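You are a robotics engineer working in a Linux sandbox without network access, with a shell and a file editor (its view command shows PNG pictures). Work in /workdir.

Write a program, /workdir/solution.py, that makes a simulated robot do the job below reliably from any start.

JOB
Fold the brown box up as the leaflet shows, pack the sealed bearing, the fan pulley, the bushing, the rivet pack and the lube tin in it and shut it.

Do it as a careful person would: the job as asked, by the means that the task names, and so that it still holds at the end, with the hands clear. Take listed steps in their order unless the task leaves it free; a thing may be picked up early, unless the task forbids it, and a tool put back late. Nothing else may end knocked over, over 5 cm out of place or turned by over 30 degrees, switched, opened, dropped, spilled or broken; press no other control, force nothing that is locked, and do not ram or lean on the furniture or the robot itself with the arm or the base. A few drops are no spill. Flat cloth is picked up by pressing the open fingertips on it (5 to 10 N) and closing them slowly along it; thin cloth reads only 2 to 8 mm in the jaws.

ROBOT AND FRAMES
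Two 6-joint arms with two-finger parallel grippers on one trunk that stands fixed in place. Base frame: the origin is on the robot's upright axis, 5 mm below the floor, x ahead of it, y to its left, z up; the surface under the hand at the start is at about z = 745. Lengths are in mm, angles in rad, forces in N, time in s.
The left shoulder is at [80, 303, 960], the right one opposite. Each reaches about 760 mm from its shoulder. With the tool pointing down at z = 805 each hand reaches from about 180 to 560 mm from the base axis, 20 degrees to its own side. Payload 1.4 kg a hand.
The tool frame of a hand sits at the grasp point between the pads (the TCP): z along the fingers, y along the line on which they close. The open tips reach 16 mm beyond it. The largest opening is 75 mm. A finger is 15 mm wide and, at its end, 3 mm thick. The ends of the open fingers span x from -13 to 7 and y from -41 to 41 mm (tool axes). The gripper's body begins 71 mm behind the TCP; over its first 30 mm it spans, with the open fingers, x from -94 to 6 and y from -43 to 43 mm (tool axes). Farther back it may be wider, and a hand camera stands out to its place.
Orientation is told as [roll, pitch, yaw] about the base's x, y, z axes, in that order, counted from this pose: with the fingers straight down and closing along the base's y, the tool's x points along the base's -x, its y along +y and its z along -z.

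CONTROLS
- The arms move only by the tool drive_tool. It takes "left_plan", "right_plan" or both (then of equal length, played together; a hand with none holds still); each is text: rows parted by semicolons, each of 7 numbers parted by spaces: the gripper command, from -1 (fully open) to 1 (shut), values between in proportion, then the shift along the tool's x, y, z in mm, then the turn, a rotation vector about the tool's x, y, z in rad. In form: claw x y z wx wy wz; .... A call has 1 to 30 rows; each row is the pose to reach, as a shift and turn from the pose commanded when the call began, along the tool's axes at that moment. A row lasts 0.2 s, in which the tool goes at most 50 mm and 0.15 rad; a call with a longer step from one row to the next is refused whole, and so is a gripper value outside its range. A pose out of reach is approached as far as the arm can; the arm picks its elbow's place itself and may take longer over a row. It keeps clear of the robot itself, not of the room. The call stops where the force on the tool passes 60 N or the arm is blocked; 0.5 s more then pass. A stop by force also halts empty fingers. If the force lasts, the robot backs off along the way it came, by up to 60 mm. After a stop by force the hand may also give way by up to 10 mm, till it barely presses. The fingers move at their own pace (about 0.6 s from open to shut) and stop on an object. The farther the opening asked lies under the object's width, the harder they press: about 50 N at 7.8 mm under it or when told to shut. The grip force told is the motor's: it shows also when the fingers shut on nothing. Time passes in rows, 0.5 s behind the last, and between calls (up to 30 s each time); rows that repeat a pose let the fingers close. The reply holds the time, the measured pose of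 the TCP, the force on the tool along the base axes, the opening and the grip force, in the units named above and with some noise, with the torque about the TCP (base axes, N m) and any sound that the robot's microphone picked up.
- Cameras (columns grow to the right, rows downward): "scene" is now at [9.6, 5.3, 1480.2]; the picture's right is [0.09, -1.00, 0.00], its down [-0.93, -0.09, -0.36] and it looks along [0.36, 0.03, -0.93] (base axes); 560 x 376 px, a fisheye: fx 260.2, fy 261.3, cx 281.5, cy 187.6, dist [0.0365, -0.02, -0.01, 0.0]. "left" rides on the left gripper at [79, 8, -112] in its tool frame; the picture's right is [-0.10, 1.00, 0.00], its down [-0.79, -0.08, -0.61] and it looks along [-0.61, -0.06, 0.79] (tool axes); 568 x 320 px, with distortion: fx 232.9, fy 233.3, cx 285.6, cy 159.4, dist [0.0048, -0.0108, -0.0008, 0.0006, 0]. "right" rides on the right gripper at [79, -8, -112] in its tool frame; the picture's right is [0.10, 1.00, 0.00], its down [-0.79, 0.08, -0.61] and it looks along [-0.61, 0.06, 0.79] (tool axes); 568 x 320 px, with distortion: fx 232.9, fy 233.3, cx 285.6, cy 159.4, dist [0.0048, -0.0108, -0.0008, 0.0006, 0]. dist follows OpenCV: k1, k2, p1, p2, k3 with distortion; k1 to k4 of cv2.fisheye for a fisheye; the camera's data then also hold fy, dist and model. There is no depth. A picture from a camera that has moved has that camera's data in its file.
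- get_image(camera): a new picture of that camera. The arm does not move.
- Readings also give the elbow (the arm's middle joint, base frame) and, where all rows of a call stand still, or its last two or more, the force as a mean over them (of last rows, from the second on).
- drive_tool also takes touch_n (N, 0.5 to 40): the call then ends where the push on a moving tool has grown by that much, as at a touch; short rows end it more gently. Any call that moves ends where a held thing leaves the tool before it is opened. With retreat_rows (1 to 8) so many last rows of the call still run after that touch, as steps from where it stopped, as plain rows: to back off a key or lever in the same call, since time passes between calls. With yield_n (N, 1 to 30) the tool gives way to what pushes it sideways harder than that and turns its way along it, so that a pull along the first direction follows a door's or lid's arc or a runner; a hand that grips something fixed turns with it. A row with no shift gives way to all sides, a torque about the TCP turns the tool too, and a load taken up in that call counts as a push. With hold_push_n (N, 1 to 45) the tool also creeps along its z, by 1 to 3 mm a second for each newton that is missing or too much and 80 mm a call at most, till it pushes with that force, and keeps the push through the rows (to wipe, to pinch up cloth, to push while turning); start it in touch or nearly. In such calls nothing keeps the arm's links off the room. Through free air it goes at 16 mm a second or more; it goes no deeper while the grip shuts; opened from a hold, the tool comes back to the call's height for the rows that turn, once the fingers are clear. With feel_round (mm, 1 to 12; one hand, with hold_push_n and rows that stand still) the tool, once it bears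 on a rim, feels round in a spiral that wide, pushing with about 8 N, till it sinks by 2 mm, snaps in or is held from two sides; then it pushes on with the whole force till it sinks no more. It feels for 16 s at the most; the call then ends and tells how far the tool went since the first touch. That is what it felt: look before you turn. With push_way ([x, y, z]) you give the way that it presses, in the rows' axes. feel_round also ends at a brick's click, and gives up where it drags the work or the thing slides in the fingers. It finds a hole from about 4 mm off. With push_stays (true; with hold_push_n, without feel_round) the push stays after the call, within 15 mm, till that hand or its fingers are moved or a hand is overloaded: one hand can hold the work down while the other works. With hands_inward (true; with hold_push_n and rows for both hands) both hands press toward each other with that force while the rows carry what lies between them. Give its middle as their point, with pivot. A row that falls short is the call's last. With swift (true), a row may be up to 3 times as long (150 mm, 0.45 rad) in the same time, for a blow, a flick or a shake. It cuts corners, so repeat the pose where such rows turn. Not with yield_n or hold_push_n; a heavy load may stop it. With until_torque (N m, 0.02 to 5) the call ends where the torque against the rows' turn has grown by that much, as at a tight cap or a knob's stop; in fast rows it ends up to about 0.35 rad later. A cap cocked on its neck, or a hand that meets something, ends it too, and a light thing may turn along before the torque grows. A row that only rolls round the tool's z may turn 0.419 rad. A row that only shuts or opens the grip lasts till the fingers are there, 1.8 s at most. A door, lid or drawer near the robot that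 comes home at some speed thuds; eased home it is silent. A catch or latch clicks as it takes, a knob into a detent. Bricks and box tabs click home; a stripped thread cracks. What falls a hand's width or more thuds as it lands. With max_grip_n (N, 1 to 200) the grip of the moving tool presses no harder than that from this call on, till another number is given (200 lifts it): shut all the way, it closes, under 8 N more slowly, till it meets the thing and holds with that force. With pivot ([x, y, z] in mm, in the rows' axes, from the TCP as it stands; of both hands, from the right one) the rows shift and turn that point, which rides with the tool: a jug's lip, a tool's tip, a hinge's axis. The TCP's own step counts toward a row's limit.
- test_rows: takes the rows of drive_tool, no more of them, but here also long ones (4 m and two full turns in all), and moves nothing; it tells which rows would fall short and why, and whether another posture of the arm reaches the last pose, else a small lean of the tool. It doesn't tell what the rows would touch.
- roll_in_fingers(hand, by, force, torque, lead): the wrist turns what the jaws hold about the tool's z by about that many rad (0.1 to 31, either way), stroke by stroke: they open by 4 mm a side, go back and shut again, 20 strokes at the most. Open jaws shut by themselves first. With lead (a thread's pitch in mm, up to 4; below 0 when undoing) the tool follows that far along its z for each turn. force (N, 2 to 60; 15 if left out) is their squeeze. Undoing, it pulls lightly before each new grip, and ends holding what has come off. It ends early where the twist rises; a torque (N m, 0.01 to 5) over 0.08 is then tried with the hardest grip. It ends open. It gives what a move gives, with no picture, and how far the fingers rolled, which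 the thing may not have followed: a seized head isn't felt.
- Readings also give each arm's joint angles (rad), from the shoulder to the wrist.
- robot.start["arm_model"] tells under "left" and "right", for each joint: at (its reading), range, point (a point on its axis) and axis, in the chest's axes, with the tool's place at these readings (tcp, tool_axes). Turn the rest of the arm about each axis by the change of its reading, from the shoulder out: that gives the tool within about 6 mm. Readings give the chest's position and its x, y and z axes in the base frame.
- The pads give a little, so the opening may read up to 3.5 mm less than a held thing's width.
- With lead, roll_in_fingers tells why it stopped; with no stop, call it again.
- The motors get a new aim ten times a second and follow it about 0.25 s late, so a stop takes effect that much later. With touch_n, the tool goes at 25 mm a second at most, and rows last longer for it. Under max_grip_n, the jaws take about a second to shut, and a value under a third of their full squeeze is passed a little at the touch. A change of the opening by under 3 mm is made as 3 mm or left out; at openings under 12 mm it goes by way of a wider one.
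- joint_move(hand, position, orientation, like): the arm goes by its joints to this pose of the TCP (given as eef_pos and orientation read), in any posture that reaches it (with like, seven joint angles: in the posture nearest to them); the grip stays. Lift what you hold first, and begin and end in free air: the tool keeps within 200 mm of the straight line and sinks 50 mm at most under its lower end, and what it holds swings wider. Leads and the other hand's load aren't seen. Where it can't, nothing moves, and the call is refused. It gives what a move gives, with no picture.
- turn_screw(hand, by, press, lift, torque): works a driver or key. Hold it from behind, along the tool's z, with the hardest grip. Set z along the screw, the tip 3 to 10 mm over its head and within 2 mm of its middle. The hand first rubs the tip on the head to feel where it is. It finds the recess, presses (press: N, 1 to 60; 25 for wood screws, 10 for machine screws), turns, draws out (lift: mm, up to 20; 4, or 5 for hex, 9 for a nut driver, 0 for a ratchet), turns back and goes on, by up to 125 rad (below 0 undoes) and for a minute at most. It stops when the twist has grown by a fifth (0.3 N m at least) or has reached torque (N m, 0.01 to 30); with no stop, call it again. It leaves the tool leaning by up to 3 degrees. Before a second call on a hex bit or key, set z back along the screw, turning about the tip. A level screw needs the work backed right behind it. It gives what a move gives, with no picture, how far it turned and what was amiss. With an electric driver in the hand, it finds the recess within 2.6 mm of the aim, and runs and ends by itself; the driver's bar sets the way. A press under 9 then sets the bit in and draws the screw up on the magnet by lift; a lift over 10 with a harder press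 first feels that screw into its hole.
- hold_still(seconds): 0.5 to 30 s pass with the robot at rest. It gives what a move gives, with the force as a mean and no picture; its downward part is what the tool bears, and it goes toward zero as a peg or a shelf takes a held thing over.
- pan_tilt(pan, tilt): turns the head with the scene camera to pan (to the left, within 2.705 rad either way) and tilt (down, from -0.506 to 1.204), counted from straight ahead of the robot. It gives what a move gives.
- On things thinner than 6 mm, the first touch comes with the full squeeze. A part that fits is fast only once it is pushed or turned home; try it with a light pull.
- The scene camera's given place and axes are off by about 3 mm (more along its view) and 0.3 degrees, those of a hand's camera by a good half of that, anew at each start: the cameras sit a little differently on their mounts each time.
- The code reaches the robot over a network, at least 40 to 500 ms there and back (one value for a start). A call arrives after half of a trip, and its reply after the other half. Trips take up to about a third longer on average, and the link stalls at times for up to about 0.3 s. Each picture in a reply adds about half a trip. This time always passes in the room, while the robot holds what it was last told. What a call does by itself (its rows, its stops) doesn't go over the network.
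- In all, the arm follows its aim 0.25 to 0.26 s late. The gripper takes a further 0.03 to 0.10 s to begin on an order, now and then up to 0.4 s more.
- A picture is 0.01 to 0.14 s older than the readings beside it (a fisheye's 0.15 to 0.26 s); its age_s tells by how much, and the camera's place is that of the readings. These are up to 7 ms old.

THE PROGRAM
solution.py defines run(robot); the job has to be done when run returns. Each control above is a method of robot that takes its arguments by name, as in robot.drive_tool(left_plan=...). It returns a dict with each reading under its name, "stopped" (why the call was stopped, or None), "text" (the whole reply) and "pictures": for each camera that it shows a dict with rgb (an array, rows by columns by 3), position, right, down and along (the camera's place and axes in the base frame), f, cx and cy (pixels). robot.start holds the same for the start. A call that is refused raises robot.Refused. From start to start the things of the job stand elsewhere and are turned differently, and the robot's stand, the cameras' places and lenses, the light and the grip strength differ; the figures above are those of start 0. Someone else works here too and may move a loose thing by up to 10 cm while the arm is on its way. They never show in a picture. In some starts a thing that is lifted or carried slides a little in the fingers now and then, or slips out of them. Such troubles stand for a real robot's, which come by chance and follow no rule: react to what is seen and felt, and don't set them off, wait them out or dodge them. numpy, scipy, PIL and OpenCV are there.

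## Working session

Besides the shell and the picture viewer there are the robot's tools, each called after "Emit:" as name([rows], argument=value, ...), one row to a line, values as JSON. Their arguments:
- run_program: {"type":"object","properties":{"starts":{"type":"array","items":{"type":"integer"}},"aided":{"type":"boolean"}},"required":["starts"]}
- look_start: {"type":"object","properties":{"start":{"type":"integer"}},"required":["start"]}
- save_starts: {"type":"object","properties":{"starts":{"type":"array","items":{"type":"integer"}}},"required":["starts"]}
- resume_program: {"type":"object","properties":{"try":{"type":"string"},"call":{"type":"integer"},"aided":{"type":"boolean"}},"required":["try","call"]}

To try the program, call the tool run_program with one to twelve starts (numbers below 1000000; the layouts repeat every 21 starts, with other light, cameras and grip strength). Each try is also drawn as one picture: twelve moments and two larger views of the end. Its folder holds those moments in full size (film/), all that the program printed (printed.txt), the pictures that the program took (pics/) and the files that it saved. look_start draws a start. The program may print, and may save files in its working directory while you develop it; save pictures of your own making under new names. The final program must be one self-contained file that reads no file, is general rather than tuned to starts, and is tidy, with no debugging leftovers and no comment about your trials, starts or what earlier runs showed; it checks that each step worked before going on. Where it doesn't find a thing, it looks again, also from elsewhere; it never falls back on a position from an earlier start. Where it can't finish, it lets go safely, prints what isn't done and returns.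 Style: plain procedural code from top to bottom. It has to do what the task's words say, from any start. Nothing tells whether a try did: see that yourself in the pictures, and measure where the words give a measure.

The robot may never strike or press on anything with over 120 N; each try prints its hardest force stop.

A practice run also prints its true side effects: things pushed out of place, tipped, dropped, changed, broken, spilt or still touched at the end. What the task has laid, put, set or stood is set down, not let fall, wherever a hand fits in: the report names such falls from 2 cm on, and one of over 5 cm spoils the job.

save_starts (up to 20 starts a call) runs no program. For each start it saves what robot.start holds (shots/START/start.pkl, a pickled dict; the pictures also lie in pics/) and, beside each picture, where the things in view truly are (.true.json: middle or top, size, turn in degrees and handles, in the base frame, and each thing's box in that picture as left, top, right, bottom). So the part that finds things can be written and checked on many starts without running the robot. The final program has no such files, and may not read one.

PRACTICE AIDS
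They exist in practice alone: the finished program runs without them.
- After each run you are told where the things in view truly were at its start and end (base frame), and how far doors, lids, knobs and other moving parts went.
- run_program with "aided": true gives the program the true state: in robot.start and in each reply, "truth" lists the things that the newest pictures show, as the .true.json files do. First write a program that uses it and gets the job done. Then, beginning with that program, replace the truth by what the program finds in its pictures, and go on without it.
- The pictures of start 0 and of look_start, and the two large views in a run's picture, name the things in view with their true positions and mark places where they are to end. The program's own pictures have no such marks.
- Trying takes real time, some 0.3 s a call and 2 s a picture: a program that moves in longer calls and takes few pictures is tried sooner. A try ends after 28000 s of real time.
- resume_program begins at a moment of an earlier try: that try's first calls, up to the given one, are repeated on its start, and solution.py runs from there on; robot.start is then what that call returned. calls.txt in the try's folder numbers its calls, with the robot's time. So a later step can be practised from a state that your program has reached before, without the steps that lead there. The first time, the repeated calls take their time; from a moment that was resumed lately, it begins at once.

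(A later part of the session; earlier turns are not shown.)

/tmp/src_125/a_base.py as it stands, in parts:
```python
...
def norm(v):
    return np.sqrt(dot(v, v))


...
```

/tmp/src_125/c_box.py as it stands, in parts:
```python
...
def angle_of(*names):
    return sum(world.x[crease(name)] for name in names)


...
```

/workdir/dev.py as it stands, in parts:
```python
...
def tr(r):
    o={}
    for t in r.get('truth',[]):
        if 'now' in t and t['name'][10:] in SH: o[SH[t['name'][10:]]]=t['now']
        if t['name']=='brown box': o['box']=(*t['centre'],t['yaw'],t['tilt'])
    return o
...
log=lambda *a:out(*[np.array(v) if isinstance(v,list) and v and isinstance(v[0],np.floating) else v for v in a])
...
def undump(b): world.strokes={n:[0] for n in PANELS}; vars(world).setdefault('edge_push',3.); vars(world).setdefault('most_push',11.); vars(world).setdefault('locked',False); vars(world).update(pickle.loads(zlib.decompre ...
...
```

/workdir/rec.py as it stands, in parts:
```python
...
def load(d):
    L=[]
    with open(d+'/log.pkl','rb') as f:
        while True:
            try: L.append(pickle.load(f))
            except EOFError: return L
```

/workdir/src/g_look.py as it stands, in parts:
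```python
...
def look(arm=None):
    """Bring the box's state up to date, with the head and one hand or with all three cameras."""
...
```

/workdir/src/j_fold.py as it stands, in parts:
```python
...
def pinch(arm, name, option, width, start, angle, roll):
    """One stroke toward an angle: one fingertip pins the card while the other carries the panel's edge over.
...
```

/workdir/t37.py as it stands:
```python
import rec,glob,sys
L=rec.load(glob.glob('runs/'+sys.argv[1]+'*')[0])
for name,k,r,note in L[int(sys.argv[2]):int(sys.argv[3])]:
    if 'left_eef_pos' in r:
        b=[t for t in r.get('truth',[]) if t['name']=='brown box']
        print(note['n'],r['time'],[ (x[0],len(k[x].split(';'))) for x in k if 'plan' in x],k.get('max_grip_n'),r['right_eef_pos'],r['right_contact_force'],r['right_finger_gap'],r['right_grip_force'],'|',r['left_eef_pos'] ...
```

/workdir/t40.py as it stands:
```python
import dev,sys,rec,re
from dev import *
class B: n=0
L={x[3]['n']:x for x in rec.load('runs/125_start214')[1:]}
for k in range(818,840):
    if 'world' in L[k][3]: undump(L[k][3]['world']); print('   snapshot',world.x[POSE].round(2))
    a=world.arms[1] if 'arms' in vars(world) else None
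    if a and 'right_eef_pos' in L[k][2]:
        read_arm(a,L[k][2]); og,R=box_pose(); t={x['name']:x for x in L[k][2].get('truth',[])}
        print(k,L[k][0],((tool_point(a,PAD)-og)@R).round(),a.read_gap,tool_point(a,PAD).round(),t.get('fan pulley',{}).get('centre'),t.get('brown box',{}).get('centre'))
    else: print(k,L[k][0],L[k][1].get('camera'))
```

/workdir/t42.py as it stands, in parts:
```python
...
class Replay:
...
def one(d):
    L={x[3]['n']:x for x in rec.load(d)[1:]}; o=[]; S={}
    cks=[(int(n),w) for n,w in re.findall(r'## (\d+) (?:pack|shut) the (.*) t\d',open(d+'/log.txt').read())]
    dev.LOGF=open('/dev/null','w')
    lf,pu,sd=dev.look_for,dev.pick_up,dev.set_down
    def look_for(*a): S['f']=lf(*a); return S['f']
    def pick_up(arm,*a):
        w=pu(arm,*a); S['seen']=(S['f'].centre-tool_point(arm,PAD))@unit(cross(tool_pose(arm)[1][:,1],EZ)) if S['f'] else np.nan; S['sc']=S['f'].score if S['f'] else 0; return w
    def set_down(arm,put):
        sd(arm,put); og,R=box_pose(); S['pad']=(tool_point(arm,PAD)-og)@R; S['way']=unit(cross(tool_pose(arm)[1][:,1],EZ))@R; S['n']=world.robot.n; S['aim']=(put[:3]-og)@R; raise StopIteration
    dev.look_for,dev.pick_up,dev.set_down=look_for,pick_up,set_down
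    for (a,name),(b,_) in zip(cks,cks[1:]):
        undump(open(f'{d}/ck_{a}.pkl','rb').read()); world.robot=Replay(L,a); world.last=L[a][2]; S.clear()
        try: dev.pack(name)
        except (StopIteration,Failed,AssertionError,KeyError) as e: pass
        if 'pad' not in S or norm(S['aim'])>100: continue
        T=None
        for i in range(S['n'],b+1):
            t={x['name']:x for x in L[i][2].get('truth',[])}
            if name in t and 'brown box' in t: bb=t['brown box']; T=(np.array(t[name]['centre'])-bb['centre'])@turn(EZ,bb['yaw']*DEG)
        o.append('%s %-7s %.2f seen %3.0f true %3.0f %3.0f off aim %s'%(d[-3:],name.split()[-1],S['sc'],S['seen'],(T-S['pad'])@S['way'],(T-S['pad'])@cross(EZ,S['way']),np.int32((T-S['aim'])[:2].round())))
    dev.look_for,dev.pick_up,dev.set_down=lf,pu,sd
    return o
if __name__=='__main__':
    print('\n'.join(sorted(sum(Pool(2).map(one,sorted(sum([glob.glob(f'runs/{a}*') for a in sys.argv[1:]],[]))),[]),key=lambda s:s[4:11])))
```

```bash
cd /workdir && echo == 241; awk '/pack the bushing/{f=1} f' runs/126_start241/log.txt | cut -c1-150 | grep -v "^carry" | head -70; echo == 247; awk '/fold the left wing/{f=1} f' runs/126_start247/log.txt | grep -v "tilt\|choose" | cut -c1-130 | tail -62 | head -48
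```

```text
== 241
## 1005 pack the bushing t2200
pack bushing r [131.5 -484.8 752.3 5.5 0.1] [461.2 -152.5 755.3 3.1 0.1]
see bushing 0.76 [0. -1.] 38.0 err [0. 2.]
CUT row 2 (row 2: the arm would meet the robot's body; short by 4.0 mm and 0.0 rad)
above [-0.1 -1.7 -24. ]
CUT row 1 (row 1: the arm would meet the robot's body; short by 30.0 mm and 0.052 rad)
CUT row 1 (row 1: the arm would meet the robot's body; short by 27.0 mm and 0.017 rad)
 at tip -298,-340,49 F 1,0,2 Fl=62 I=100 Lid=10 Ls=91 box=(464,-160,749,-3,0)
see bushing 0.28 [14.5 19. ] 35.0 err [15. 21.]
miss [-1.1 -0.3 -0. ]
width 0.0
TROUBLE the jaws did not get the bushing
L1022 0.92 Fl55(62)
## 1022 pack the bushing t2232
pack bushing r [131.5 -485.8 752.3 0.8 -0.4] [464.7 -158.8 755.3 3.7 -0.4]
see bushing 0.77 [-1.5 2.5] 41.0 err [-1. 5.]
above [-0.4 -0.1 1.3]
 at tip -306,-344,1 F -1,2,6 
see bushing 0.68 [1. -1.] 41.0 err [0. 4.]
miss [0.5 -0. -0. ]
width 39.4
 put tip 3,0,3 F -3,-4,5 B=40 F=90
see bushing 0.47 [-1.5 -2.5] 38.0 err [-3. -0.]
## 1046 pack the rivet pack t2276
drag rivet pack r [120. 4.5 1.2 -1.3 1. ]
see rivet pack 0.72 [5. -5.5] 37.0 err [-8. -1.]
 hook tip 317,85,20 F 0,0,10 
CUT stopped in row 11 (right hand): the force on the tool passed its limit at 77 N (the readings are from after the stop); the commanded pose is now t
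TROUBLE a move was cut short: stopped in row 11 (right hand): the force on the tool passed its limit at 77 N (the readings are from after the stop); t
CUT stopped in row 4 (right hand): the force on the tool passed its limit at 86 N (the readings are from after the stop); the commanded pose is now th
CUT stopped in row 4 (right hand): the force on the tool passed its limit at 78 N (the readings are from after the stop); the commanded pose is now th
## 1057 end t2309
== 247
L1158 0.78
## 1158 raise the back wall t2615
slide [460. -120. -3.]
L1170 0.86 @462,-122,-1 err-6,-6,7,1
plan lift the lid l [0.0,1.0,0.7,1.2,1.0] [0.0,-20.0,3.1,0.6] 0.7
POOR 0.53
L1175 0.60 Rbe99(94) Fl55(15) @459,-96,-4 err-8,20,7,-2
L1184 0.78 @461,-112,-3 err-6,4,7,-1
L1190 0.86 err-6,-2,7,-1
## 1190 raise the back wall t2705
plan lift the lid l [0.0,1.0,0.7,1.2,1.0] [-30.0,-20.0,3.1,0.6] 0.65
POOR 0.60
L1195 0.61 @461,-94,-3 err-7,21,7,-1
L1204 0.81 Lid-3 @462,-117,-3 err-6,-2,7,-1
## 1210 raise the back wall t2763
plan lift the lid l [0.0,1.0,0.7,1.2,1.0] [-30.0,-20.0,3.1,0.6] 0.6
POOR 0.61
L1215 0.70 Rbe110(94) B4(0) Lid-9(0) Fl60(15) @461,-99,-4 err-7,16,7,-2
L1224 0.77 B-1 Lid0 @462,-112,-3 err-6,3,7,0
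L1230 0.86 @463,-119,-2 err-5,-4,7,1
## 1230 raise the back wall t2821
plan lift the lid l [0.0,1.0,0.7,1.1,1.0] [0.0,0.0,3.1,0.6] 0.45
POOR 0.57
L1235 0.68 Rbe116(94) B7(0) Lid-15(0) Fl66(15) @461,-98,-4 err-7,17,7,-1
L1244 0.70 B0 Lid-1 @462,-111,-3 err-7,4,7,0
L1250 0.84 @463,-118,-2 err-6,-3,7,1
## 1250 raise the back wall t2877
plan lift the lid l [0.0,1.0,0.7,1.1,1.0] [0.0,-20.0,3.1,0.6] 0.45
POOR 0.60
L1255 0.72 B9(0) Lid-19(0) Rw94 @462,-99,-4 err-7,16,7,-1
L1264 0.72 B2 Lid-5 @462,-108,-3 err-7,7,7,0
L1270 0.83 @464,-116,-3 err-5,-2,7,0
## 1270 raise the back wall t2933
plan lift the lid l [0.0,1.0,0.7,1.1,1.0] [0.0,-20.0,3.1,0.6] 0.45
POOR 0.62
L1275 0.64 @462,-94,-3 err-7,20,7,0
L1284 0.74 Lid-2 @462,-112,-3 err-8,2,7,0
L1290 0.84 @465,-117,-2 err-6,-3,7,0
## 1290 raise the back wall t2989
plan lift the lid l [0.0,1.0,0.7,1.1,1.0] [0.0,-20.0,3.1,0.6] 0.45
POOR 0.60
L1295 0.63 @463,-93,-3 err-8,21,7,-1
L1304 0.76 @465,-113,-3 err-6,1,7,0
L1310 0.84 @467,-117,-2 err-5,-3,7,0
## 1310 raise the back wall t3045
plan lift the lid l [0.0,1.0,0.7,1.1,1.0] [0.0,-20.0,3.1,0.6] 0.45
POOR 0.62
L1315 0.65 @464,-94,-3 err-8,20,7,-1
```

```bash
cd /workdir && awk '/fold the left wing/{f=1} /## 1158/{f=0} f' runs/126_start247/log.txt | grep -v "tilt\|choose\|^plan\|^slide" | sed 's/ tip [-0-9,]* F [-0-9,]*//; s/ box=.*//' | cut -c1-110; sed -n 20,248p src/e_move.py
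```

```text
## 610 fold the left wing t1440
L613 0.96 Rs89
L622 0.95 @463,-123,-3
L625 0.89 err-5,-5,7,0
 pinch 6 1,28 e11 [65.1 44.1 0. 17.1] want 0 I=99 Lfe=90 Ls=90 Rs=89
L649 0.82 Lw-3(0) @475,-125,-3
 pinch 6 2,28 e9 [63. 43.2 0.1 -8.8] want 0 Lw=9
L672 0.85 Lw8
 pinch 5,28 e9 [59.7 37.2 4.3 -3.3] want 58 Lw=43
L690 0.83 Lw25(21) @488,-125,-5
## 694 fold the left wing t1612
L706 0.91 @464,-122,-2
 pinch 6 0,32 p9 [68.7 48.9 5.6 -5.7] want 88 Lw=72
L720 0.84 Lw41(36)
CUT stopped in row 6 (left hand): the held thing left the tool; the commanded pose is now the measured one
 pinch 6 0,38 p9 [55.8 12.6 0.7 -2. ] want 165 Lw=109
POOR 0.64
L735 0.74 Lbe3(91) B4(0) Fl6(0) Lw98(81) Rw8(0) @477,-133,-4 err0,-9,7,3
L739 0.85 @471,-133,-6 err-6,-9,7,1
## 739 fold the right wing t1722
L753 0.88 @436,-75,9
L756 0.84 err-2,-5,7,1
 pinch 6 0,28 e9 [70.2 47.1 0.2 10.8] want 0 Lw=81
L776 0.86 Rw1 @425,-73,8
 pinch 6 1,28 e9 [62.7 42.9 0. 13.1] want 0
L795 0.77 @410,-70,10 err6,-5,7,2
L799 0.85 @398,-71,9 err-6,-6,7,1
## 799 fold the right wing t1857
L802 0.92 err-2,-6,7,1
 pinch 2,28 e9 [66.6 45.6 0. 25.6] want 0 Rfe=90 T=80
L823 0.73 @384,-66,11 err7,-6,7,3
L827 0.87 @373,-66,9 err-4,-6,7,1
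## 827 fold the right wing t1915
 pinch 4,28 e7 [67.2 48. 0.1 18.2] want 0 F=90
L846 0.91 Rw-6(0) @356,-64,9
 pinch 3,28 e5 [61.8 42. 0.1 16.7] want 0
L862 0.74 Rw-1 @340,-58,12 err5,-4,7,2
L866 0.88 @330,-60,11 err-5,-6,7,1
## 866 fold the right wing t1998
L878 0.89 @435,-79,9
 pinch 2,28 e3 [69.6 50.1 0.1 0.1] want 0
L898 0.84 Rw4(0)
 pinch 4,28 e3 [62.7 39. 0.1 2.7] want 0 Rw=12
L919 0.72 Rw2(12) @418,-76,11 err8,-4,7,3
L923 0.85 @405,-77,9 err-5,-5,7,1
## 923 fold the right wing t2122
L926 0.90 err-1,-6,7,1
 pinch -1,28 e3 [65.1 45. 1. 5.8] want 0 Rw=52
POOR 0.62
L943 0.71 Lbe-1(91) Rbe92 Lw79 Rw4(25) @388,-75,12 err8,-6,7,3
 pinch 1,28 e3 [63.3 42.6 0. 13. ] want 0 Rw=72
L960 0.83 Rw13(37) @355,-71,12 err4,-8,7,2
L964 0.87 @347,-70,10 err-4,-7,7,0
## 964 fold the right wing t2209
L967 0.98 @345,-65,10 err-6,-2,7,0
L976 0.86 @435,-80,9 err-5,-7,7,2
 pinch 3,28 e3 [61.2 40.5 0.1 7.1] want 0 Rw=90
L997 0.85 Rw21(49) @429,-75,12 err5,-7,7,3
 pinch 5,28 e3 [54.6 35.1 0.1 8.2] want 0 Rw=103
POOR 0.64
L1013 0.68 Rbe95 Rw22(56) @421,-72,16 err11,-7,7,6
L1017 0.86 B1 @408,-70,11 err-2,-5,7,1
## 1017 fold the right wing t2328
L1020 0.80
 pinch 3,28 e3 [49.5 38.4 0.1 0.5] want 0 Rw=105
L1033 0.85 Rw39(59)
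 pinch -2,37 p3 [53.4 12. 0.1 -1.1] want 165 Rw=167
L1043 0.81 Rw97(100) @401,-69,13 err3,-6,7,2
L1047 0.91 @394,-68,12 err-4,-5,7,1
## 1047 fold the flap t2402
 pinch 10 1,27 e3 [66.3 46.2 0.1 -12.9] want 0 Fl=7 Rw=100
L1080 0.87 Fl4(7)
 pinch 12 -1,27 e3 [55.5 36.3 0.1 -13.4] want 0 Fl=5
L1107 0.86 @391,-54,12
 pinch 9 6,27 e3 [61.5 41.1 5.3 -13.3] want 55 Fl=47
L1131 0.86 Fl27(22) @395,-63,13
 pinch 9 1,31 p3 [54.9 36.6 0.1 -9.2] want 90 Fl=15
L1142 0.80 Fl46(15) @391,-49,13 err-6,-1,7,1
 pinch 10 2,40 p3 [57. 42.6 0.1 -8.5] want 107
L1154 0.77 Fl51(15) @389,-39,14
L1158 0.78
    learnt = np.where(way > 0, arm.extra[0], arm.extra[1])
    return way * (FRICTION + LOAD_FRICTION * np.abs(load)) + learnt


def plan_commands(arm, joints, gaps, forces):
    """Joint commands that allow for friction, sag and the force to be exerted."""
    weight, push = joint_loads(arm, joints, forces)
    push = push / np.maximum(strain(arm, joints, push), 1)[:, None]
    at, way, run, ways = true_joints(arm), arm.way, np.zeros(6), []
    for q, rising in zip(joints, np.diff(norm(push), prepend=np.inf) > 0.5):
        moving = np.abs(q - at) > 0.0015
        run = np.where(moving, np.where(np.sign(q - at) == way, run, 0) + np.abs(q - at), run)
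        way = np.where(moving, np.sign(q - at), 0 if rising else way)
        at = np.where(moving, q, at)
        ways.append(way)
    lead = friction_lead(arm, weight + push, np.array(ways)) + push / STIFFNESS
    read = joints - joint_error(world.x[arm.cal], weight + STIFFNESS * lead)
    low = np.maximum(arm.limits[:, 0] + 0.01, [-3, -3, FOREARM_BEND + 0.1, -3, 0, -3])
    commands = np.c_[np.clip(read + lead, low, arm.limits[:, 1] - 0.01), gaps]
    return SimpleNamespace(commands=commands, way=way, run=run, read=read[-1])


def send_rows(arms, commands, **options):
    """Play joint commands (rows by arms by 7) in one call; returns how many of them were played."""
    plans = {}
    for k, arm in enumerate(arms):
        (p0, R0), (p, R) = chain(arm, arm.command)[:2], chain(arm, commands[:, k, :6])[:2]
        rows = np.c_[np.clip(1 - commands[:, k, 6] / 37.5, -1, 1), (p - p0) @ R0, rotvec(R0.T @ R)]
        plans[arm.hand + "_plan"] = ";".join(" ".join("%.5f" % v for v in row) for row in rows)
    reply = call("drive_tool", **plans, **options)
    why = reply["stopped"] or " ".join(reply[key] for key in reply if "out of reach" in key)
    row = re.search(r"row (\d+)", why)
    played = min(int(row[1]), len(commands)) if row else len(commands)
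    for k, arm in enumerate(arms):
        arm.command, arm.gap = commands[played - 1, k, :6], commands[played - 1, k, 6]
        arm.in_step &= not why
    why and log("CUT", why)  # DEV
    if reply["stopped"] or re.search(r"short by \d\d", why):
        recover(arms, reply["stopped"])
    return played if reply["stopped"] else len(commands)


def wait(seconds):
    stopped = call("hold_still", seconds=seconds)["stopped"]
    if stopped:
        recover(world.arms, stopped)


def recover(arms, stopped):
    """Take up the commands again after a call fell short. A stop resets both arms; only a lost touch is harmless."""
    call("hold_still", seconds=1)
    for arm in world.arms if stopped else arms:
        recover_command(arm)
    if stopped and ("left the tool" not in stopped or any(arm.load for arm in arms)):
        raise Failed("a move was cut short: " + stopped)


def recover_command(arm):
    """After a stop, work out the pose that the robot now aims at from the force that it reads."""
    p, _, points, axes = chain(arm, arm.q)
    torque = 1e-3 * cross(axes, p - points) @ arm.read_force + axes @ arm.read_torque
    arm.command, arm.in_step = arm.q - torque / STIFFNESS, False
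    arm.aim = here(arm)


def send_commands(arms, commands, **options):
    """Play joint commands, with as many rows between them and in as many calls as it takes."""
    while len(commands):
        knots = np.concatenate([[[np.r_[arm.command, arm.gap] for arm in arms]], commands])
        size = np.abs(np.diff(knots[..., :6], axis=0)).max((1, 2)) / 0.2
        for k, arm in enumerate(arms):
            p, R = chain(arm, knots[:, k, :6])[:2]
            size = np.maximum.reduce([size, norm(np.diff(p, axis=0)) / 47,
                                      norm(rotvec(inverse(R[:-1]) @ R[1:])) / 0.142])
        rows = np.concatenate([np.linspace(a, b, int(s) + 2)[1:] for a, b, s in zip(knots, knots[1:], size)])
        commands = rows[send_rows(arms, rows[:30], **options):]


def play_joints(tracks, hold=0, free=False, **options):
    """Follow (arm, joints, gaps, forces) tracks together. Free moves also teach the joint friction."""
    arms = [track[0] for track in tracks]
    plans = [plan_commands(*track) for track in tracks]
    rows = np.arange(max(len(plan.commands) for plan in plans) + hold)
    send_commands(arms, np.stack([plan.commands.take(rows, 0, mode="clip") for plan in plans], 1), **options)
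    for arm, plan in zip(arms, plans):
        arm.way = plan.way
        if free and arm.in_step:
            change = 0.4 * np.clip(plan.read - arm.q, -0.02, 0.02) * (plan.run > 0.03)
            arm.extra = arm.extra + [change * (plan.way > 0), change * (plan.way < 0)]


def track(arm, path):
    p, R, gaps, forces = (values[0] for values in stack([path]))
    joints = true_joints_for(arm, p, R)
    if joint_margin(arm, joints).min() < -0.2:
        raise Failed("a pose is out of the %s arm's reach" % arm.hand)
    return arm, joints, gaps, forces


def play(arm, path, **options):
    """Follow a path of (position, axes, gap, force) points, one every 0.2 s."""
    play_joints([track(arm, path)], **options)
    arm.aim = path[-1]


def place(point, R, tool, gap, force=np.zeros(3)):
    """The path point that has this point of the tool at that point of the room."""
    return point - R @ tool, R, gap, np.r_[force, tool]


def between(start, end, count):
    turning = rotvec(end[1] @ start[1].T)
    shares = np.arange(1, count + 1) / count
    gaps = start[2] + (end[2] - start[2]) * shares
    gaps *= (gaps > 12) | (end[2] > 0)                  # the jaws skip small orders, so they are shut in one step
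    return [(start[0] + (end[0] - start[0]) * t, rot(turning * t) @ start[1], gap, start[3] + (end[3] - start[3]) * t)
            for t, gap in zip(shares, gaps)]


def through(start, points, step):
    """A path from a start (left out) through the points, in steps of about this length."""
    path = [start]
    for end in points:
        last = path[-1]
        size = max(norm(end[0] - last[0]), 80 * norm(rotvec(end[1] @ last[1].T))) / step
        path += between(last, end, int(max(size, norm(end[3][:3] - last[3][:3]) / 9)) + 1)
    return path[1:]


def here(arm):
    return (*tool_pose(arm), arm.gap, NO_FORCE)


def lag(arm, point):
    """How far the tool's working spot is from where a path point has it."""
    return point[0] + point[1] @ point[3][3:] - tool_point(arm, point[3][3:])


def shifted(point, shift, gap=None):
    return point[0] + shift, point[1], point[2] if gap is None else gap, np.r_[0, 0, 0, point[3][3:]]


def move(arm, *points, step=15.0, **options):
    play(arm, through(arm.aim, points, step), **options)


def grip(arm, gap, force):
    """Work the fingers alone; returns the opening that they come to."""
    rows = np.array([[np.r_[arm.command, gap]]] * 5)
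    rows[0, 0, 5] -= 0.008 * (arm.way[5] or 1)          # a row that moves does not wait for the jaws
    send_rows([arm], rows, max_grip_n=force)
    arm.aim = (*arm.aim[:2], gap, arm.aim[3])
    return arm.read_gap


def joint_line(knots, step):
    return np.concatenate([np.linspace(a, b, int(np.abs(b - a).max() / step) + 2)[1:]
                           for a, b in zip(knots, knots[1:])])


def find_route(arm, start, goal, gap, blocks):
    """Joint-space corners of a clear route; near its ends it may pass as close as they lie."""
    ends = np.array([start, goal])
    room, tips = clearance(arm, ends, gap, blocks), true_chain(arm, ends)[0]

    def clear(a, b):
        q = joint_line([a, b], 0.04)
        away = norm(true_chain(arm, q)[0][:, None] - tips)
        wanted = np.minimum((np.minimum(room, 12) - 4 + 0.2 * away).min(1), 25)
        return (clearance(arm, q, gap, blocks) > wanted).all()

    if clear(start, goal):
        return [start, goal]
    lifts = [np.zeros(6), vec(0, -0.2, 0.05, 0.1, 0, 0), vec(0, -0.45, 0.15, 0.15, 0, 0)]
    firsts, lasts = ([q for q in (np.clip(end + lift, *(arm.limits + [0.15, -0.15]).T) for lift in lifts)
                      if clear(end, q)] for end in ends)
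    random = np.random.default_rng(0)
    for spread in (0, 0.2, 0.4, 0.7):
        vias = start + (goal - start) * random.uniform(0.2, 0.8, (60, 1)) \
            + spread * (random.normal(size=(60, 6)) - [0, 1.2, 0, 0, 0, 0])
        vias = vias[(joint_margin(arm, vias) > 0.1) & (clearance(arm, vias, gap, blocks) > 30)]
        middles = [[q] for q in sorted(vias, key=lambda q: norm(q - ends).sum())[:12]] if spread else [[]]
        for middle, first, last in product(middles, firsts, lasts):
            knots = [first] + middle + [last]
            if all(clear(a, b) for a, b in zip(knots, knots[1:])):
                return [start] + knots + [goal]
    raise Failed("the %s arm has no clear route" % arm.hand)


def travel_joints(arm, goal, gap=None):
    gap = arm.gap if gap is None else gap
    route = find_route(arm, true_joints(arm), goal, max(gap, arm.read_gap), everything_but(arm))
    joints = joint_line(route, 0.01)
    p, R = true_chain(arm, joints)[:2]
    steps = np.maximum.reduce([norm(np.diff(p, axis=0)) / 40, np.abs(np.diff(joints, axis=0)).max(1) / 0.16,
                               norm(np.diff(R, axis=0).reshape(-1, 9)) / 0.17])
    rows = np.r_[np.nonzero(np.diff(np.floor(np.r_[0, np.cumsum(steps)] + 0.5)))[0], -1]
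    play_joints([(arm, joints[rows], np.full(len(rows), gap), NO_FORCE)], hold=1, free=True)
    arm.aim = (p[-1], R[-1], gap, NO_FORCE)


def travel(arm, point):
    """Go to a point in free air by a clear route."""
    travel_joints(arm, true_joints_for(arm, *point[:2]), point[2])
    if not arm.in_step:
        take_control(arm)
        move(arm, shifted(point, 0), hold=1)


def at_rest(arm):
    return np.abs(true_joints(arm) - REST_JOINTS).max() < 0.15


def rest(arm):
    if not at_rest(arm):
        travel_joints(arm, REST_JOINTS)
    if not arm.in_step:
        take_control(arm)


def take_control(arm):
    """Make the robot's own idea of the commanded pose known, by commanding the present one."""
    p, R = arm.read_p + 5 * EZ, arm.read_R
    call("joint_move", hand=arm.hand, position=p.tolist(), like=np.insert(arm.q, 2, 0).tolist(),
         orientation=Rotation.from_matrix(R @ TOOL_DOWN).as_euler("xyz").tolist())
    arm.command, arm.in_step = solve_joints(arm, p, R), True
    arm.aim = here(arm)
```

```bash
cd /workdir && sed -n '/^def search_parts/,$p' src/g_look.py; ./py t37.py 126_start241 1047 1058 | cut -d'|' -f1 | cut -c1-150; grep -h -A4 "^drag" runs/1[12]*/log.txt | grep "^drag\|hook\|TROUBLE\|CUT" | cut -c1-60 | paste - - | cut -c1-110 | awk 'NR>0' | tail -32; ./py relook.py 126_start247:1142 126_start247:1158 126_start247:1175 126_start247:735
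```

```text
def search_parts():
    """Look for the missing parts with the head, then with the hands where it does not see the table."""
    missing, matches = missing_parts(), []
    spots = level_grid(vec(450, 0, table_height()), vec(360, 800), 40).reshape(-1, 3)
    spots = unseen = spots[(off_table(spots) < 1) & (distance(spots, card_blocks()) > 10)]
    for count, arm in enumerate([None] + 6 * world.arms if missing else []):
        view = view_of(arm, unseen) if count > 2 else view_past(arm, (-1.2, -0.8, -0.4)) if arm else take_view()
        matches += scan_table(view, missing)
        if len(best_set(matches)) == len(missing):
            break
        unseen = unseen[(sample(view.hidden + covered(view, card_blocks()), project(view, unseen), 1) > 0)
                        | (norm(unseen - view.position) > (CLOSE_VIEW if view.arm else np.inf))]
        unseen = spots if count == 4 else unseen
    note_parts(best_set(matches))
    if missing_parts():                 # a weak match will do, since a hand looks closely before it takes a part
        note_parts(best_set(scan_table(take_view(), missing_parts(), 0.12)))
    if missing_parts():
        raise Failed("not found: " + ", ".join(missing_parts()))


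def survey():
    """Find the blank, the table, the leaflet, the arms' errors and the parts."""
    for arm in world.arms:
        take_control(arm)
    for arm in world.arms:
        rest(arm)
    for pan in (-0.1, 0.5, -0.7):
        call("pan_tilt", pan=pan, tilt=1.08)
        views = [view_past(arm, [0.9]) for arm in world.arms]
        if find_blank(*room_map(views)):
            break
    else:
        raise Failed("not found: the flat box")
    find_furniture(*room_map(views))
    lid_side = np.sign(np.cos(world.x[POSE][2]))
    world.front_arm = world.arms[int(lid_side > 0)]
    world.work_pose = vec(435, -120 * lid_side, (90 - 93 * lid_side) * DEG)
    calibrate_arms()
    find_furniture(*room_map(views))
    search_parts()


1047 2287.8 [('r', 21)] None [764.7, -85.0, 826.0] [-5.2, -2.3, 1.2] 1.0 0.2 
1049 2293.2 [('r', 13)] 20 [766.2, -90.4, 767.4] [-0.1, 0.3, 9.6] 0.0 0.1 
1050 2296.6 [('r', 30)] None [757.8, -129.6, 752.6] [11.6, 1.6, -3.0] 0.0 0.1 
1051 2298.3 [] None [758.5, -129.5, 752.4] [-4.3, -3.0, 3.0] 0.0 0.1 
1052 2300.1 [('r', 5)] 20 [773.1, -141.2, 781.2] [-6.5, -6.2, 12.3] 73.9 0.1 
1053 2302.2 [('r', 4)] None [773.7, -145.0, 782.6] [16.0, 1.4, -4.1] 74.6 0.1 
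1054 2304.0 [] None [774.8, -145.6, 781.8] [7.4, -0.8, -1.1] 74.2 0.0 
1055 2305.8 [('r', 5)] 20 [774.9, -145.7, 781.7] [7.4, -0.5, -0.4] 74.2 0.0 
1056 2308.0 [('r', 4)] None [775.8, -148.8, 781.1] [8.6, 0.6, -1.8] 74.2 0.0 
1057 2309.7 [] None [776.8, -148.6, 780.3] [0.6, -0.9, 1.6] 74.2 0.0 
drag lube tin l [120. 3.7 1. 1.3 0. ]	 hook tip 78,635,11 F -1,0,5 
drag fan pulley r [120. 3.9 1.1 1.3 0. ]	 hook tip 372,44,6 F 2,1,4 B=35 Fl=54
drag rivet pack l [120. 2.9 0.7 0. 1. ]	 hook tip 108,384,22 F 0,1,12 
drag rivet pack r [120. 3.7 0.9 -1.3 1. ]	 hook tip 238,140,19 F 0,0,12 box=(450,-181,749,-11,0)
drag rivet pack r [45. 2.6 0.5 1.3 0. ]	 hook tip 219,33,-3 F 1,0,4 box=(428,-187,749,-4,0)
drag lube tin l [120. 1.8 1. 0.8 1. ]	 hook tip -237,93,18 F 0,0,11 
drag lube tin l [80. 3.7 0.7 1.3 1. ]	 hook tip -241,-34,17 F -3,1,10 
drag rivet pack l [120. 2.9 0.7 -1.7 0. ]	 hook tip -280,-55,7 F -2,1,5 
drag bushing r [45. 4.2 0.9 -0.8 1. ]	 hook tip 217,130,9 F -1,-2,11 B=42 Fl=63 Lid=10 box=(453,-1
drag bushing r [80. 2.4 0.7 1.3 0. ]	 hook tip 242,64,-2 F 2,0,7 
drag rivet pack l [120. 3.1 1. -1.3 0. ]	 hook tip 154,497,14 F -3,-2,6 F=90
drag fan pulley r [120. 4.2 0.9 -0.8 1. ]	 hook tip 236,150,21 F 1,1,12 
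drag lube tin l [120. 1.6 1. 0.8 1. ]	 hook tip -225,121,19 F -1,1,12 
drag lube tin l [45. 3.9 0.9 1.3 0. ]	 hook tip -290,-20,10 F 1,-1,4 
drag lube tin l [45. 2.4 0.7 -1.7 0. ]	 hook tip -249,57,7 F 0,-1,4 
drag bushing r [45. 3.9 0.9 1.7 0. ]	 hook tip 270,87,8 F 1,0,5 B=42 Lid=10 T=83 box=(447,-60,748
drag bushing r [45. 2.6 0.7 1.3 0. ]	 hook tip 261,4,-3 F -3,0,5 F=90
drag rivet pack r [120. 4.5 0.9 1.7 0. ]	 hook tip 273,162,3 F 0,1,5 
drag fan pulley r [120. 4.5 0.9 -0.8 1. ]	 hook tip 216,165,17 F -3,-4,13 box=(428,-110,747,-23,0)
drag lube tin l [120. 2.9 1. -0.8 1. ]	 hook tip 183,387,20 F 1,0,12 box=(424,-98,733,-23,0)
drag rivet pack l [120. 3.4 0.7 0. 0. ]	 hook tip 79,463,1 F -1,-1,4 box=(424,-101,733,-22,0)
drag lube tin l [120. 3.7 1. 1.3 0. ]	 hook tip 85,631,12 F -2,-2,5 
drag fan pulley r [120. 4.2 1.1 1.3 0. ]	 hook tip 366,36,9 F 0,0,4 
drag rivet pack l [120. 2.9 0.9 -0.8 0. ]	 hook tip 132,362,8 F 0,-1,4 
drag lube tin l [120. 1.8 1. 0.8 1. ]	 hook tip -232,123,18 F -2,1,9 Fl=60
drag rivet pack r [120. 4.5 1.2 -1.3 1. ]	 hook tip 317,85,20 F 0,0,10 
CUT stopped in row 11 (right hand): the force on the tool pa	TROUBLE a move was cut short: stopped in row 11 (
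drag lube tin l [120. 2.6 1.1 -1.3 0. ]	 hook tip 225,324,14 F 0,1,4 box=(373,-220,742,-22,0)
drag rivet pack l [120. 2.9 1.2 -1.3 0. ]	 hook tip 236,371,16 F 0,-1,5 
drag rivet pack l [120. 2.9 0.9 -0.8 0. ]	 hook tip 127,355,9 F 0,0,3 
126_start247:1142 [394.7 -62.7   0.2]L0 0.80 Ls89 Rs89 Lfe90 Rfe90 Lbe0(90) Rbe95 F89 T82 I98 Fl46(15) Lw78(81) Rw97(100) @391,-49,13 err-6,-1,7,1
126_start247:1158 [388.5 -39.3   0.2]L0 0.78 Ls89 Rs89 Lfe90 Rfe90 Lbe0(90) Rbe95 F89 T82 I98 Fl51(15) Lw78(81) Rw97(100) @389,-41,14 err-6,-1,7,1
126_start247:1175 [ 461.5 -121.5   -0. ]L0 0.53 Ls89 Rs89 Lfe90 Rfe90 Lbe0(90) Rbe95 F89 T82 I98 Fl51(15) Lw78(81) Rw97 @459,-93,-3 err-8,23,7,-1
126_start247:735 [ 465.6 -123.6   -0.1]L0 0.64 Ls89 Rs89 Lfe90 Rfe90 Lbe91 Rbe95 F89 T82 I98 Lw97(81) @477,-134,-4 err0,-10,7,3
```

View /workdir/v/a.png

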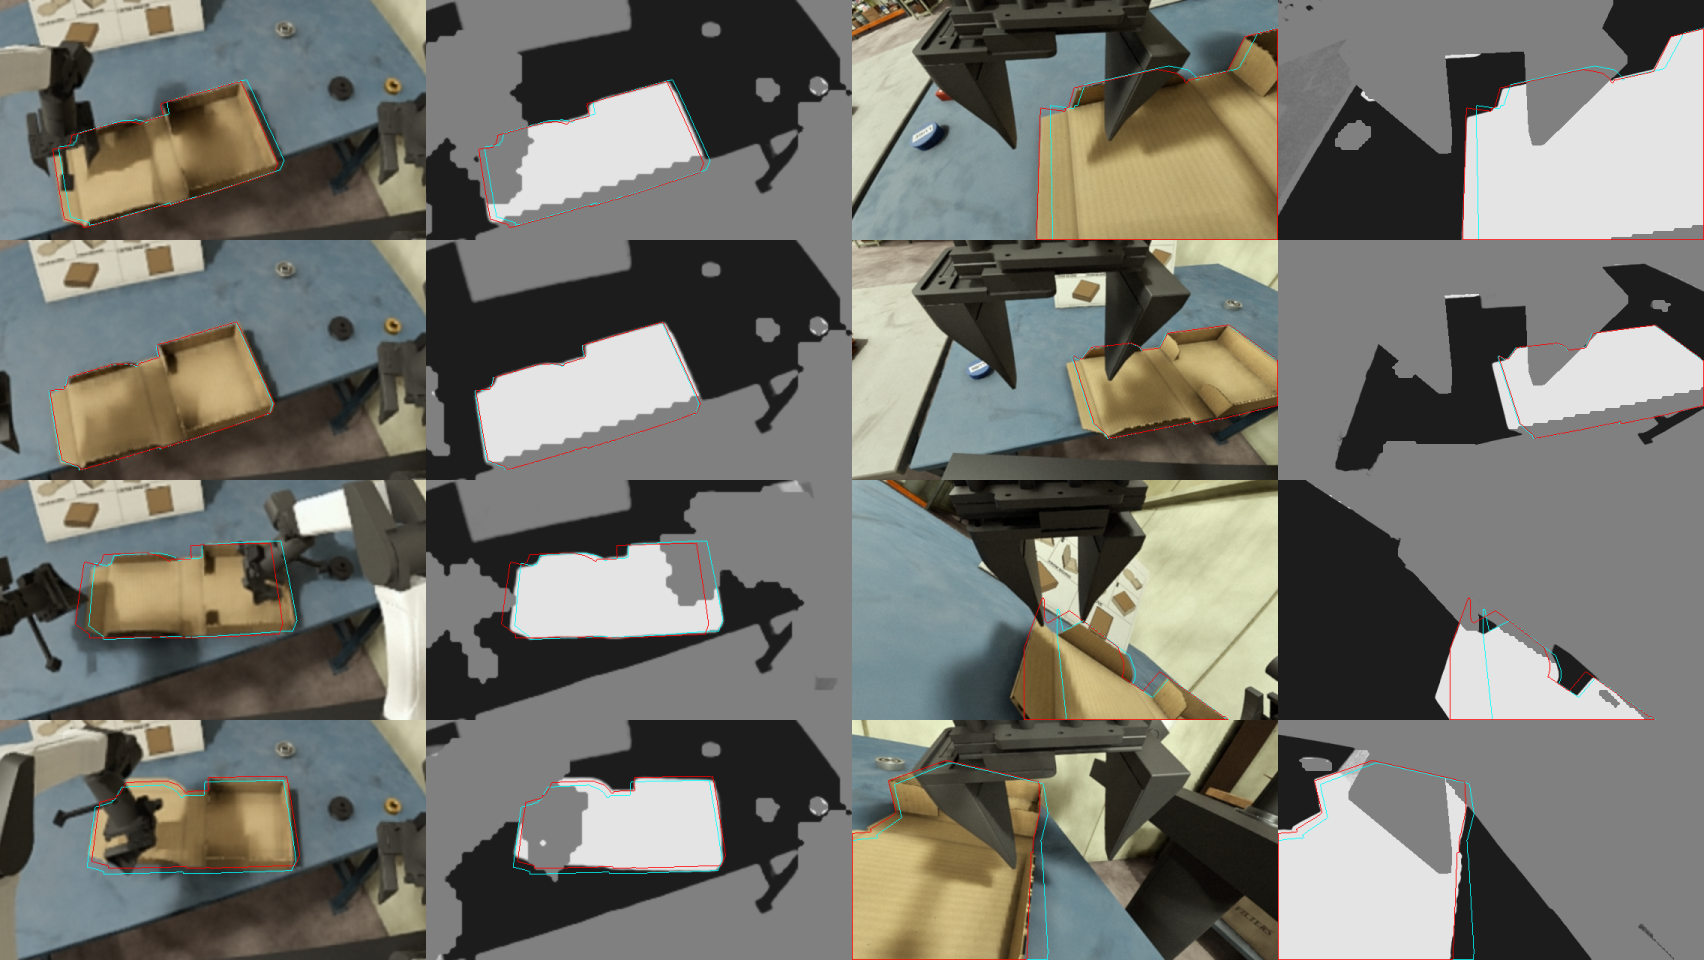

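```bash
cd /workdir && cat > t44.py <<'E'
import glob,re,collections,numpy as np
G=collections.defaultdict(list)
for f in sorted(glob.glob('runs/12[056]*/log.txt')+glob.glob('runs/11[89]*/log.txt')):
    what=None
    for l in open(f):
        m=re.match(r'## \d+ fold the (.*) t\d',l)
        if m: what=m[1]
        m=re.search(r'pinch([-\d ]*),(\d+) p-?\d+ \[([^\]]*)\] want (\d+)',l)
        if m:
            key={'left side':'Ls','right side':'Rs','left wing':'Lw','right wing':'Rw','flap':'Fl','front wall':'I'}[what]; t=re.search(r'\b%s=(-?\d+)'%key,l)
            v=[float(x) for x in m[3].split()]; w=int(m[4]); final=w in(142,165,107,75)
            G[key[-1],final].append((int(t[1]) if t else -1,w,v[0],v[1],v[2],v[3],f[5:8]+'_'+f.split('start')[1].split('/')[0]))
for k,v in sorted(G.items()):
    bad=[x for x in v if x[0]<x[1]-25]; good=np.array([x[:6] for x in v if x[0]>=x[1]-25 and x[1]])
    print(k,len(v),'good: grip',np.percentile(good[:,4],(0,5,25,50,100)).round(1),'gap',np.percentile(good[:,3],(0,5,50,95,100)).round(),'true',np.percentile(good[:,0],(0,5,50,100)).round())
    for x in bad: print('    ',x)
E
./py t44.py
```

```text
('l', False) 37 good: grip [ 0.   0.1  0.6  7.2 10.8] gap [37. 37. 50. 52. 52.] true [ 67.  72.  78. 104.]
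     (15, 90, 54.9, 36.6, 0.1, -9.2, '126_247')
('l', True) 35 good: grip [0.  0.  0.  0.  0.1] gap [39. 40. 42. 45. 46.] true [ 95.  96. 103. 112.]
     (-1, 107, 56.8, 46.9, 0.1, -1.8, '120_98')
     (-1, 107, 57.0, 42.6, 0.1, -8.5, '126_247')
('s', False) 188 good: grip [ 0.   0.   0.   0.1 11.1] gap [27. 29. 41. 55. 60.] true [ 57.  63.  95. 127.]
     (86, 115, 61.9, 45.6, 7.2, 0.1, '120_95')
     (-1, 115, 59.1, 32.5, 0.1, 2.4, '125_213')
     (88, 114, 64.8, 45.2, 7.3, -3.4, '126_232')
('s', True) 89 good: grip [ 0.   1.1  3.1  4.2 11.2] gap [18. 22. 25. 48. 60.] true [ 56.  89. 138. 147.]
     (-1, 142, 56.6, 16.5, 0.1, 13.8, '125_213')
     (-1, 142, 54.7, 15.2, 0.1, 17.8, '125_213')
     (-1, 142, 54.7, 17.7, 0.0, -0.6, '125_213')
     (-1, 142, 54.9, 14.2, 0.1, -6.8, '125_213')
     (-1, 142, 58.3, 20.3, 0.1, 2.9, '125_213')
     (-1, 142, 53.8, 16.9, 0.1, 2.7, '125_213')
     (-1, 142, 53.6, 16.1, 0.1, 0.1, '125_213')
     (-1, 142, 51.7, 16.1, 0.1, -5.1, '125_213')
     (-1, 142, 50.7, 16.7, 0.1, 3.4, '125_213')
     (-1, 142, 50.9, 16.0, 0.0, 8.9, '125_213')
     (-1, 142, 55.1, 15.4, 0.0, 6.2, '125_213')
     (-1, 142, 54.5, 15.2, 0.0, 1.8, '125_213')
('w', False) 83 good: grip [ 0.   0.   0.1  6.  47.2] gap [11. 13. 40. 52. 55.] true [ 64.  73. 102. 162.]
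     (62, 115, 68.9, 33.0, 25.1, -1.9, '126_249')
('w', True) 75 good: grip [0.  0.  0.  0.1 7.3] gap [11. 11. 12. 14. 43.] true [ 89. 158. 164. 169.]
     (86, 165, 55.0, 12.1, 0.1, -0.7, '120_115')
     (88, 165, 53.4, 11.4, 0.1, -1.3, '126_235')
     (109, 165, 55.8, 12.6, 0.7, -2.0, '126_247')
     (134, 165, 64.5, 12.2, 1.6, -1.4, '126_248')
```

```bash
cd /workdir && cat > t45.py <<'E'
"""the look at rest after fold_panel, with the panel in doubt"""
import dev,sys,rec,re
from dev import *
from t42 import Replay
from multiprocessing import Pool
def one(d):
    C=re.findall(r'## (\d+) (.*) t\d',open(d+'/log.txt').read()); L={x[3]['n']:x for x in rec.load(d)[1:]}; o=[]; dev.LOGF=open('/dev/null','w')
    for (a,w),(n,_) in zip(C,C[1:]):
        name=w[9:]; n=int(n)
        if name not in('left side','right side','left wing','right wing','flap') or L[n-2][1].get('camera')!='scene': continue
        undump(L[n-2][3]['world']); world.robot=Replay(L,n-3); world.last=L[n-3][2]; was=angle_of(name); world.doubts={name:11*DEG}
        try: look()
        except Failed: continue
        t=[tr(L[i][2]).get(MY[name]) for i in range(n-4,n+1)]; t=[x for x in t if x is not None]
        if t: o.append((name,d[5:].replace('start',''),n,round(t[-1]),round(was/DEG),round(angle_of(name)/DEG)))
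    return o
if __name__=='__main__':
    MY={v:k for k,v in MY.items()}
    O=sum(Pool(2).map(one,sorted(sum([glob.glob(f'runs/{a}*') for a in sys.argv[1:]],[]))),[])
    for name in sorted({x[0] for x in O}):
        S=np.array([x[3:] for x in O if x[0]==name and '213' not in x[1]]); e0,e1=S[:,1]-S[:,0],S[:,2]-S[:,0]
        print(name,len(S),'was',np.percentile(e0,(0,10,50,90,100)).round(),'new',np.percentile(e1,(0,10,50,90,100)).round())
        print('   ',[x[1:] for x in O if x[0]==name and '213' not in x[1] and max(abs(x[4]-x[3]),abs(x[5]-x[3]))>9])
E
(time ./py t45.py 125 126) > /tmp/t45.txt 2>&1 &
cat > /tmp/q.py <<'E'
import rec
from dev import *
L=rec.load('runs/126_start241'); p=None
for name,k,r,note in L[1:]:
    t={x['name']:x for x in r.get('truth',[])}
    if 'rivet pack' in t:
        c=t['rivet pack']['centre']
        if p is None or norm(np.subtract(c,p))>4: print(note['n'],c,t.get('brown box',{}).get('centre'),t.get('brown box',{}).get('yaw')); p=c
    if note['n']>1046 and 'right_joint angles' in r: print(note['n'],r['right_joint angles'])
print(FOREARM_BEND)
E
cp /tmp/q.py t40.py; ./py t40.py; grep -n "def joint_margin" -A12 src/*.py | cut -d- -f3- | cut -c1-140; grep "^##\|^slide\|^park\|TROUB" runs/126_start241/log.txt | sed 's/ t[0-9]*$//; s/fold the //' | tr '\n' ';' | cut -c1-1800; echo; sed -n '/^def ranked/,/^def take_places/p' src/i_work.py src/d_room.py | head -5; grep -n "^def ranked" src/*
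```

```text
1 [706.0, -101.0, 758.0] [435.0, -360.0, 749.0] -17.0
249 [715.0, -101.0, 758.0] [491.0, -331.0, 749.0] -13.0
290 [725.0, -101.0, 758.0] [502.0, -334.0, 749.0] -13.0
307 [735.0, -100.0, 758.0] [462.0, -362.0, 750.0] -3.0
535 [741.0, -96.0, 758.0] [422.0, -268.0, 749.0] -39.0
557 [752.0, -89.0, 758.0] [443.0, -251.0, 749.0] -38.0
582 [771.0, -88.0, 758.0] [464.0, -243.0, 749.0] -41.0
584 [779.0, -83.0, 758.0] [473.0, -237.0, 749.0] -41.0
585 [789.0, -89.0, 758.0] [478.0, -237.0, 749.0] -43.0
1047 [0.372, 1.401, 0.0, 0.744, -0.209, 1.655, -1.264]
1049 [0.363, 1.59, 0.0, 0.553, -0.171, 1.649, -1.25]
1050 [0.272, 1.461, 0.0, 0.89, -0.419, 1.482, -1.047]
1051 [0.272, 1.463, 0.0, 0.873, -0.389, 1.482, -1.045]
1052 [0.25, 1.442, 0.0, 0.843, -0.389, 1.471, -1.08]
1053 [0.236, 1.436, 0.0, 0.857, -0.412, 1.443, -1.021]
1054 [0.234, 1.44, 0.0, 0.831, -0.375, 1.438, -1.005]
1055 [0.232, 1.442, 0.0, 0.827, -0.372, 1.438, -1.002]
1056 [0.222, 1.443, 0.0, 0.82, -0.368, 1.419, -0.962]
1057 [0.22, 1.45, 0.0, 0.789, -0.326, 1.408, -0.941]
0.2402
src/d_room.py:106:def joint_margin(arm, q):
    """The least angle left to a joint's stop; 150 mm of spare reach count as one rad."""
    read = q - world.x[arm.cal][ZERO]
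    low = np.maximum(arm.limits[:, 0], [-2, -2, 0, -2, 0.15, -3])
    high = np.minimum(arm.limits[:, 1], [2, 3, 3, 2, np.pi - 0.15, 3])
    bend = q[..., 2] - FOREARM_BEND
    spare = (UPPER_ARM + FOREARM) * bend * np.abs(bend) / 8
    return np.minimum(np.minimum(read - low, high - read).min(-1), spare / 150)


def stack(paths):
    """Paths of equal length as arrays of positions, axes, gaps and forces."""
    return [np.array([[point[k] for point in path] for path in paths], float) for k in range(4)]
## 57 right side;## 160 right side;## 198 right side;## 223 left side;slide [460. -320. -13.];## 301 left side;slide [460. -320. -13.];slide [460. -360. -3.];## 372 left front ear;## 393 right front ear;slide [435. -200. -33.];slide [385. -280. -33.];## 424 left back ear;slide [485. -360. 7.];## 454 left back ear;## 472 right back ear;## 490 right back ear;slide [385. -280. -33.];## 520 front wall;## 543 front wall;## 566 front wall;## 593 front wall;slide [360. -320. -3.];## 630 lock the inner wall;## 657 left wing;slide [360. -280. -53.];## 746 right wing;slide [360. -360. -23.];## 814 right wing;## 886 flap;## 945 raise the back wall;slide [385. -240. -33.];## 977 raise the back wall;slide [460. -160. -3.];## 1005 pack the bushing;TROUBLE the jaws did not get the bushing;## 1022 pack the bushing;## 1046 pack the rivet pack;TROUBLE a move was cut short: stopped in row 11 (right hand): the force on the tool passed its limit at 77 N (the readings are from after the stop); the commanded pose is now the measured one;## 1057 end;

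def ranked(options, keys_of, cost_of, arms=None, blocks=(), touched=None, guarded=(), count=1):
    """Each arm's best (rating, arm, option) for a motion whose key poses depend on the option."""
    keys, costs = stack([keys_of(*option) for option in options]), vec(*[cost_of(*o) for o in options])
    touched = (card_blocks() if touched is None else touched) + [table_block()]
    found = []
src/d_room.py:153:def ranked(options, keys_of, cost_of, arms=None, blocks=(), touched=None, guarded=(), count=1):
```

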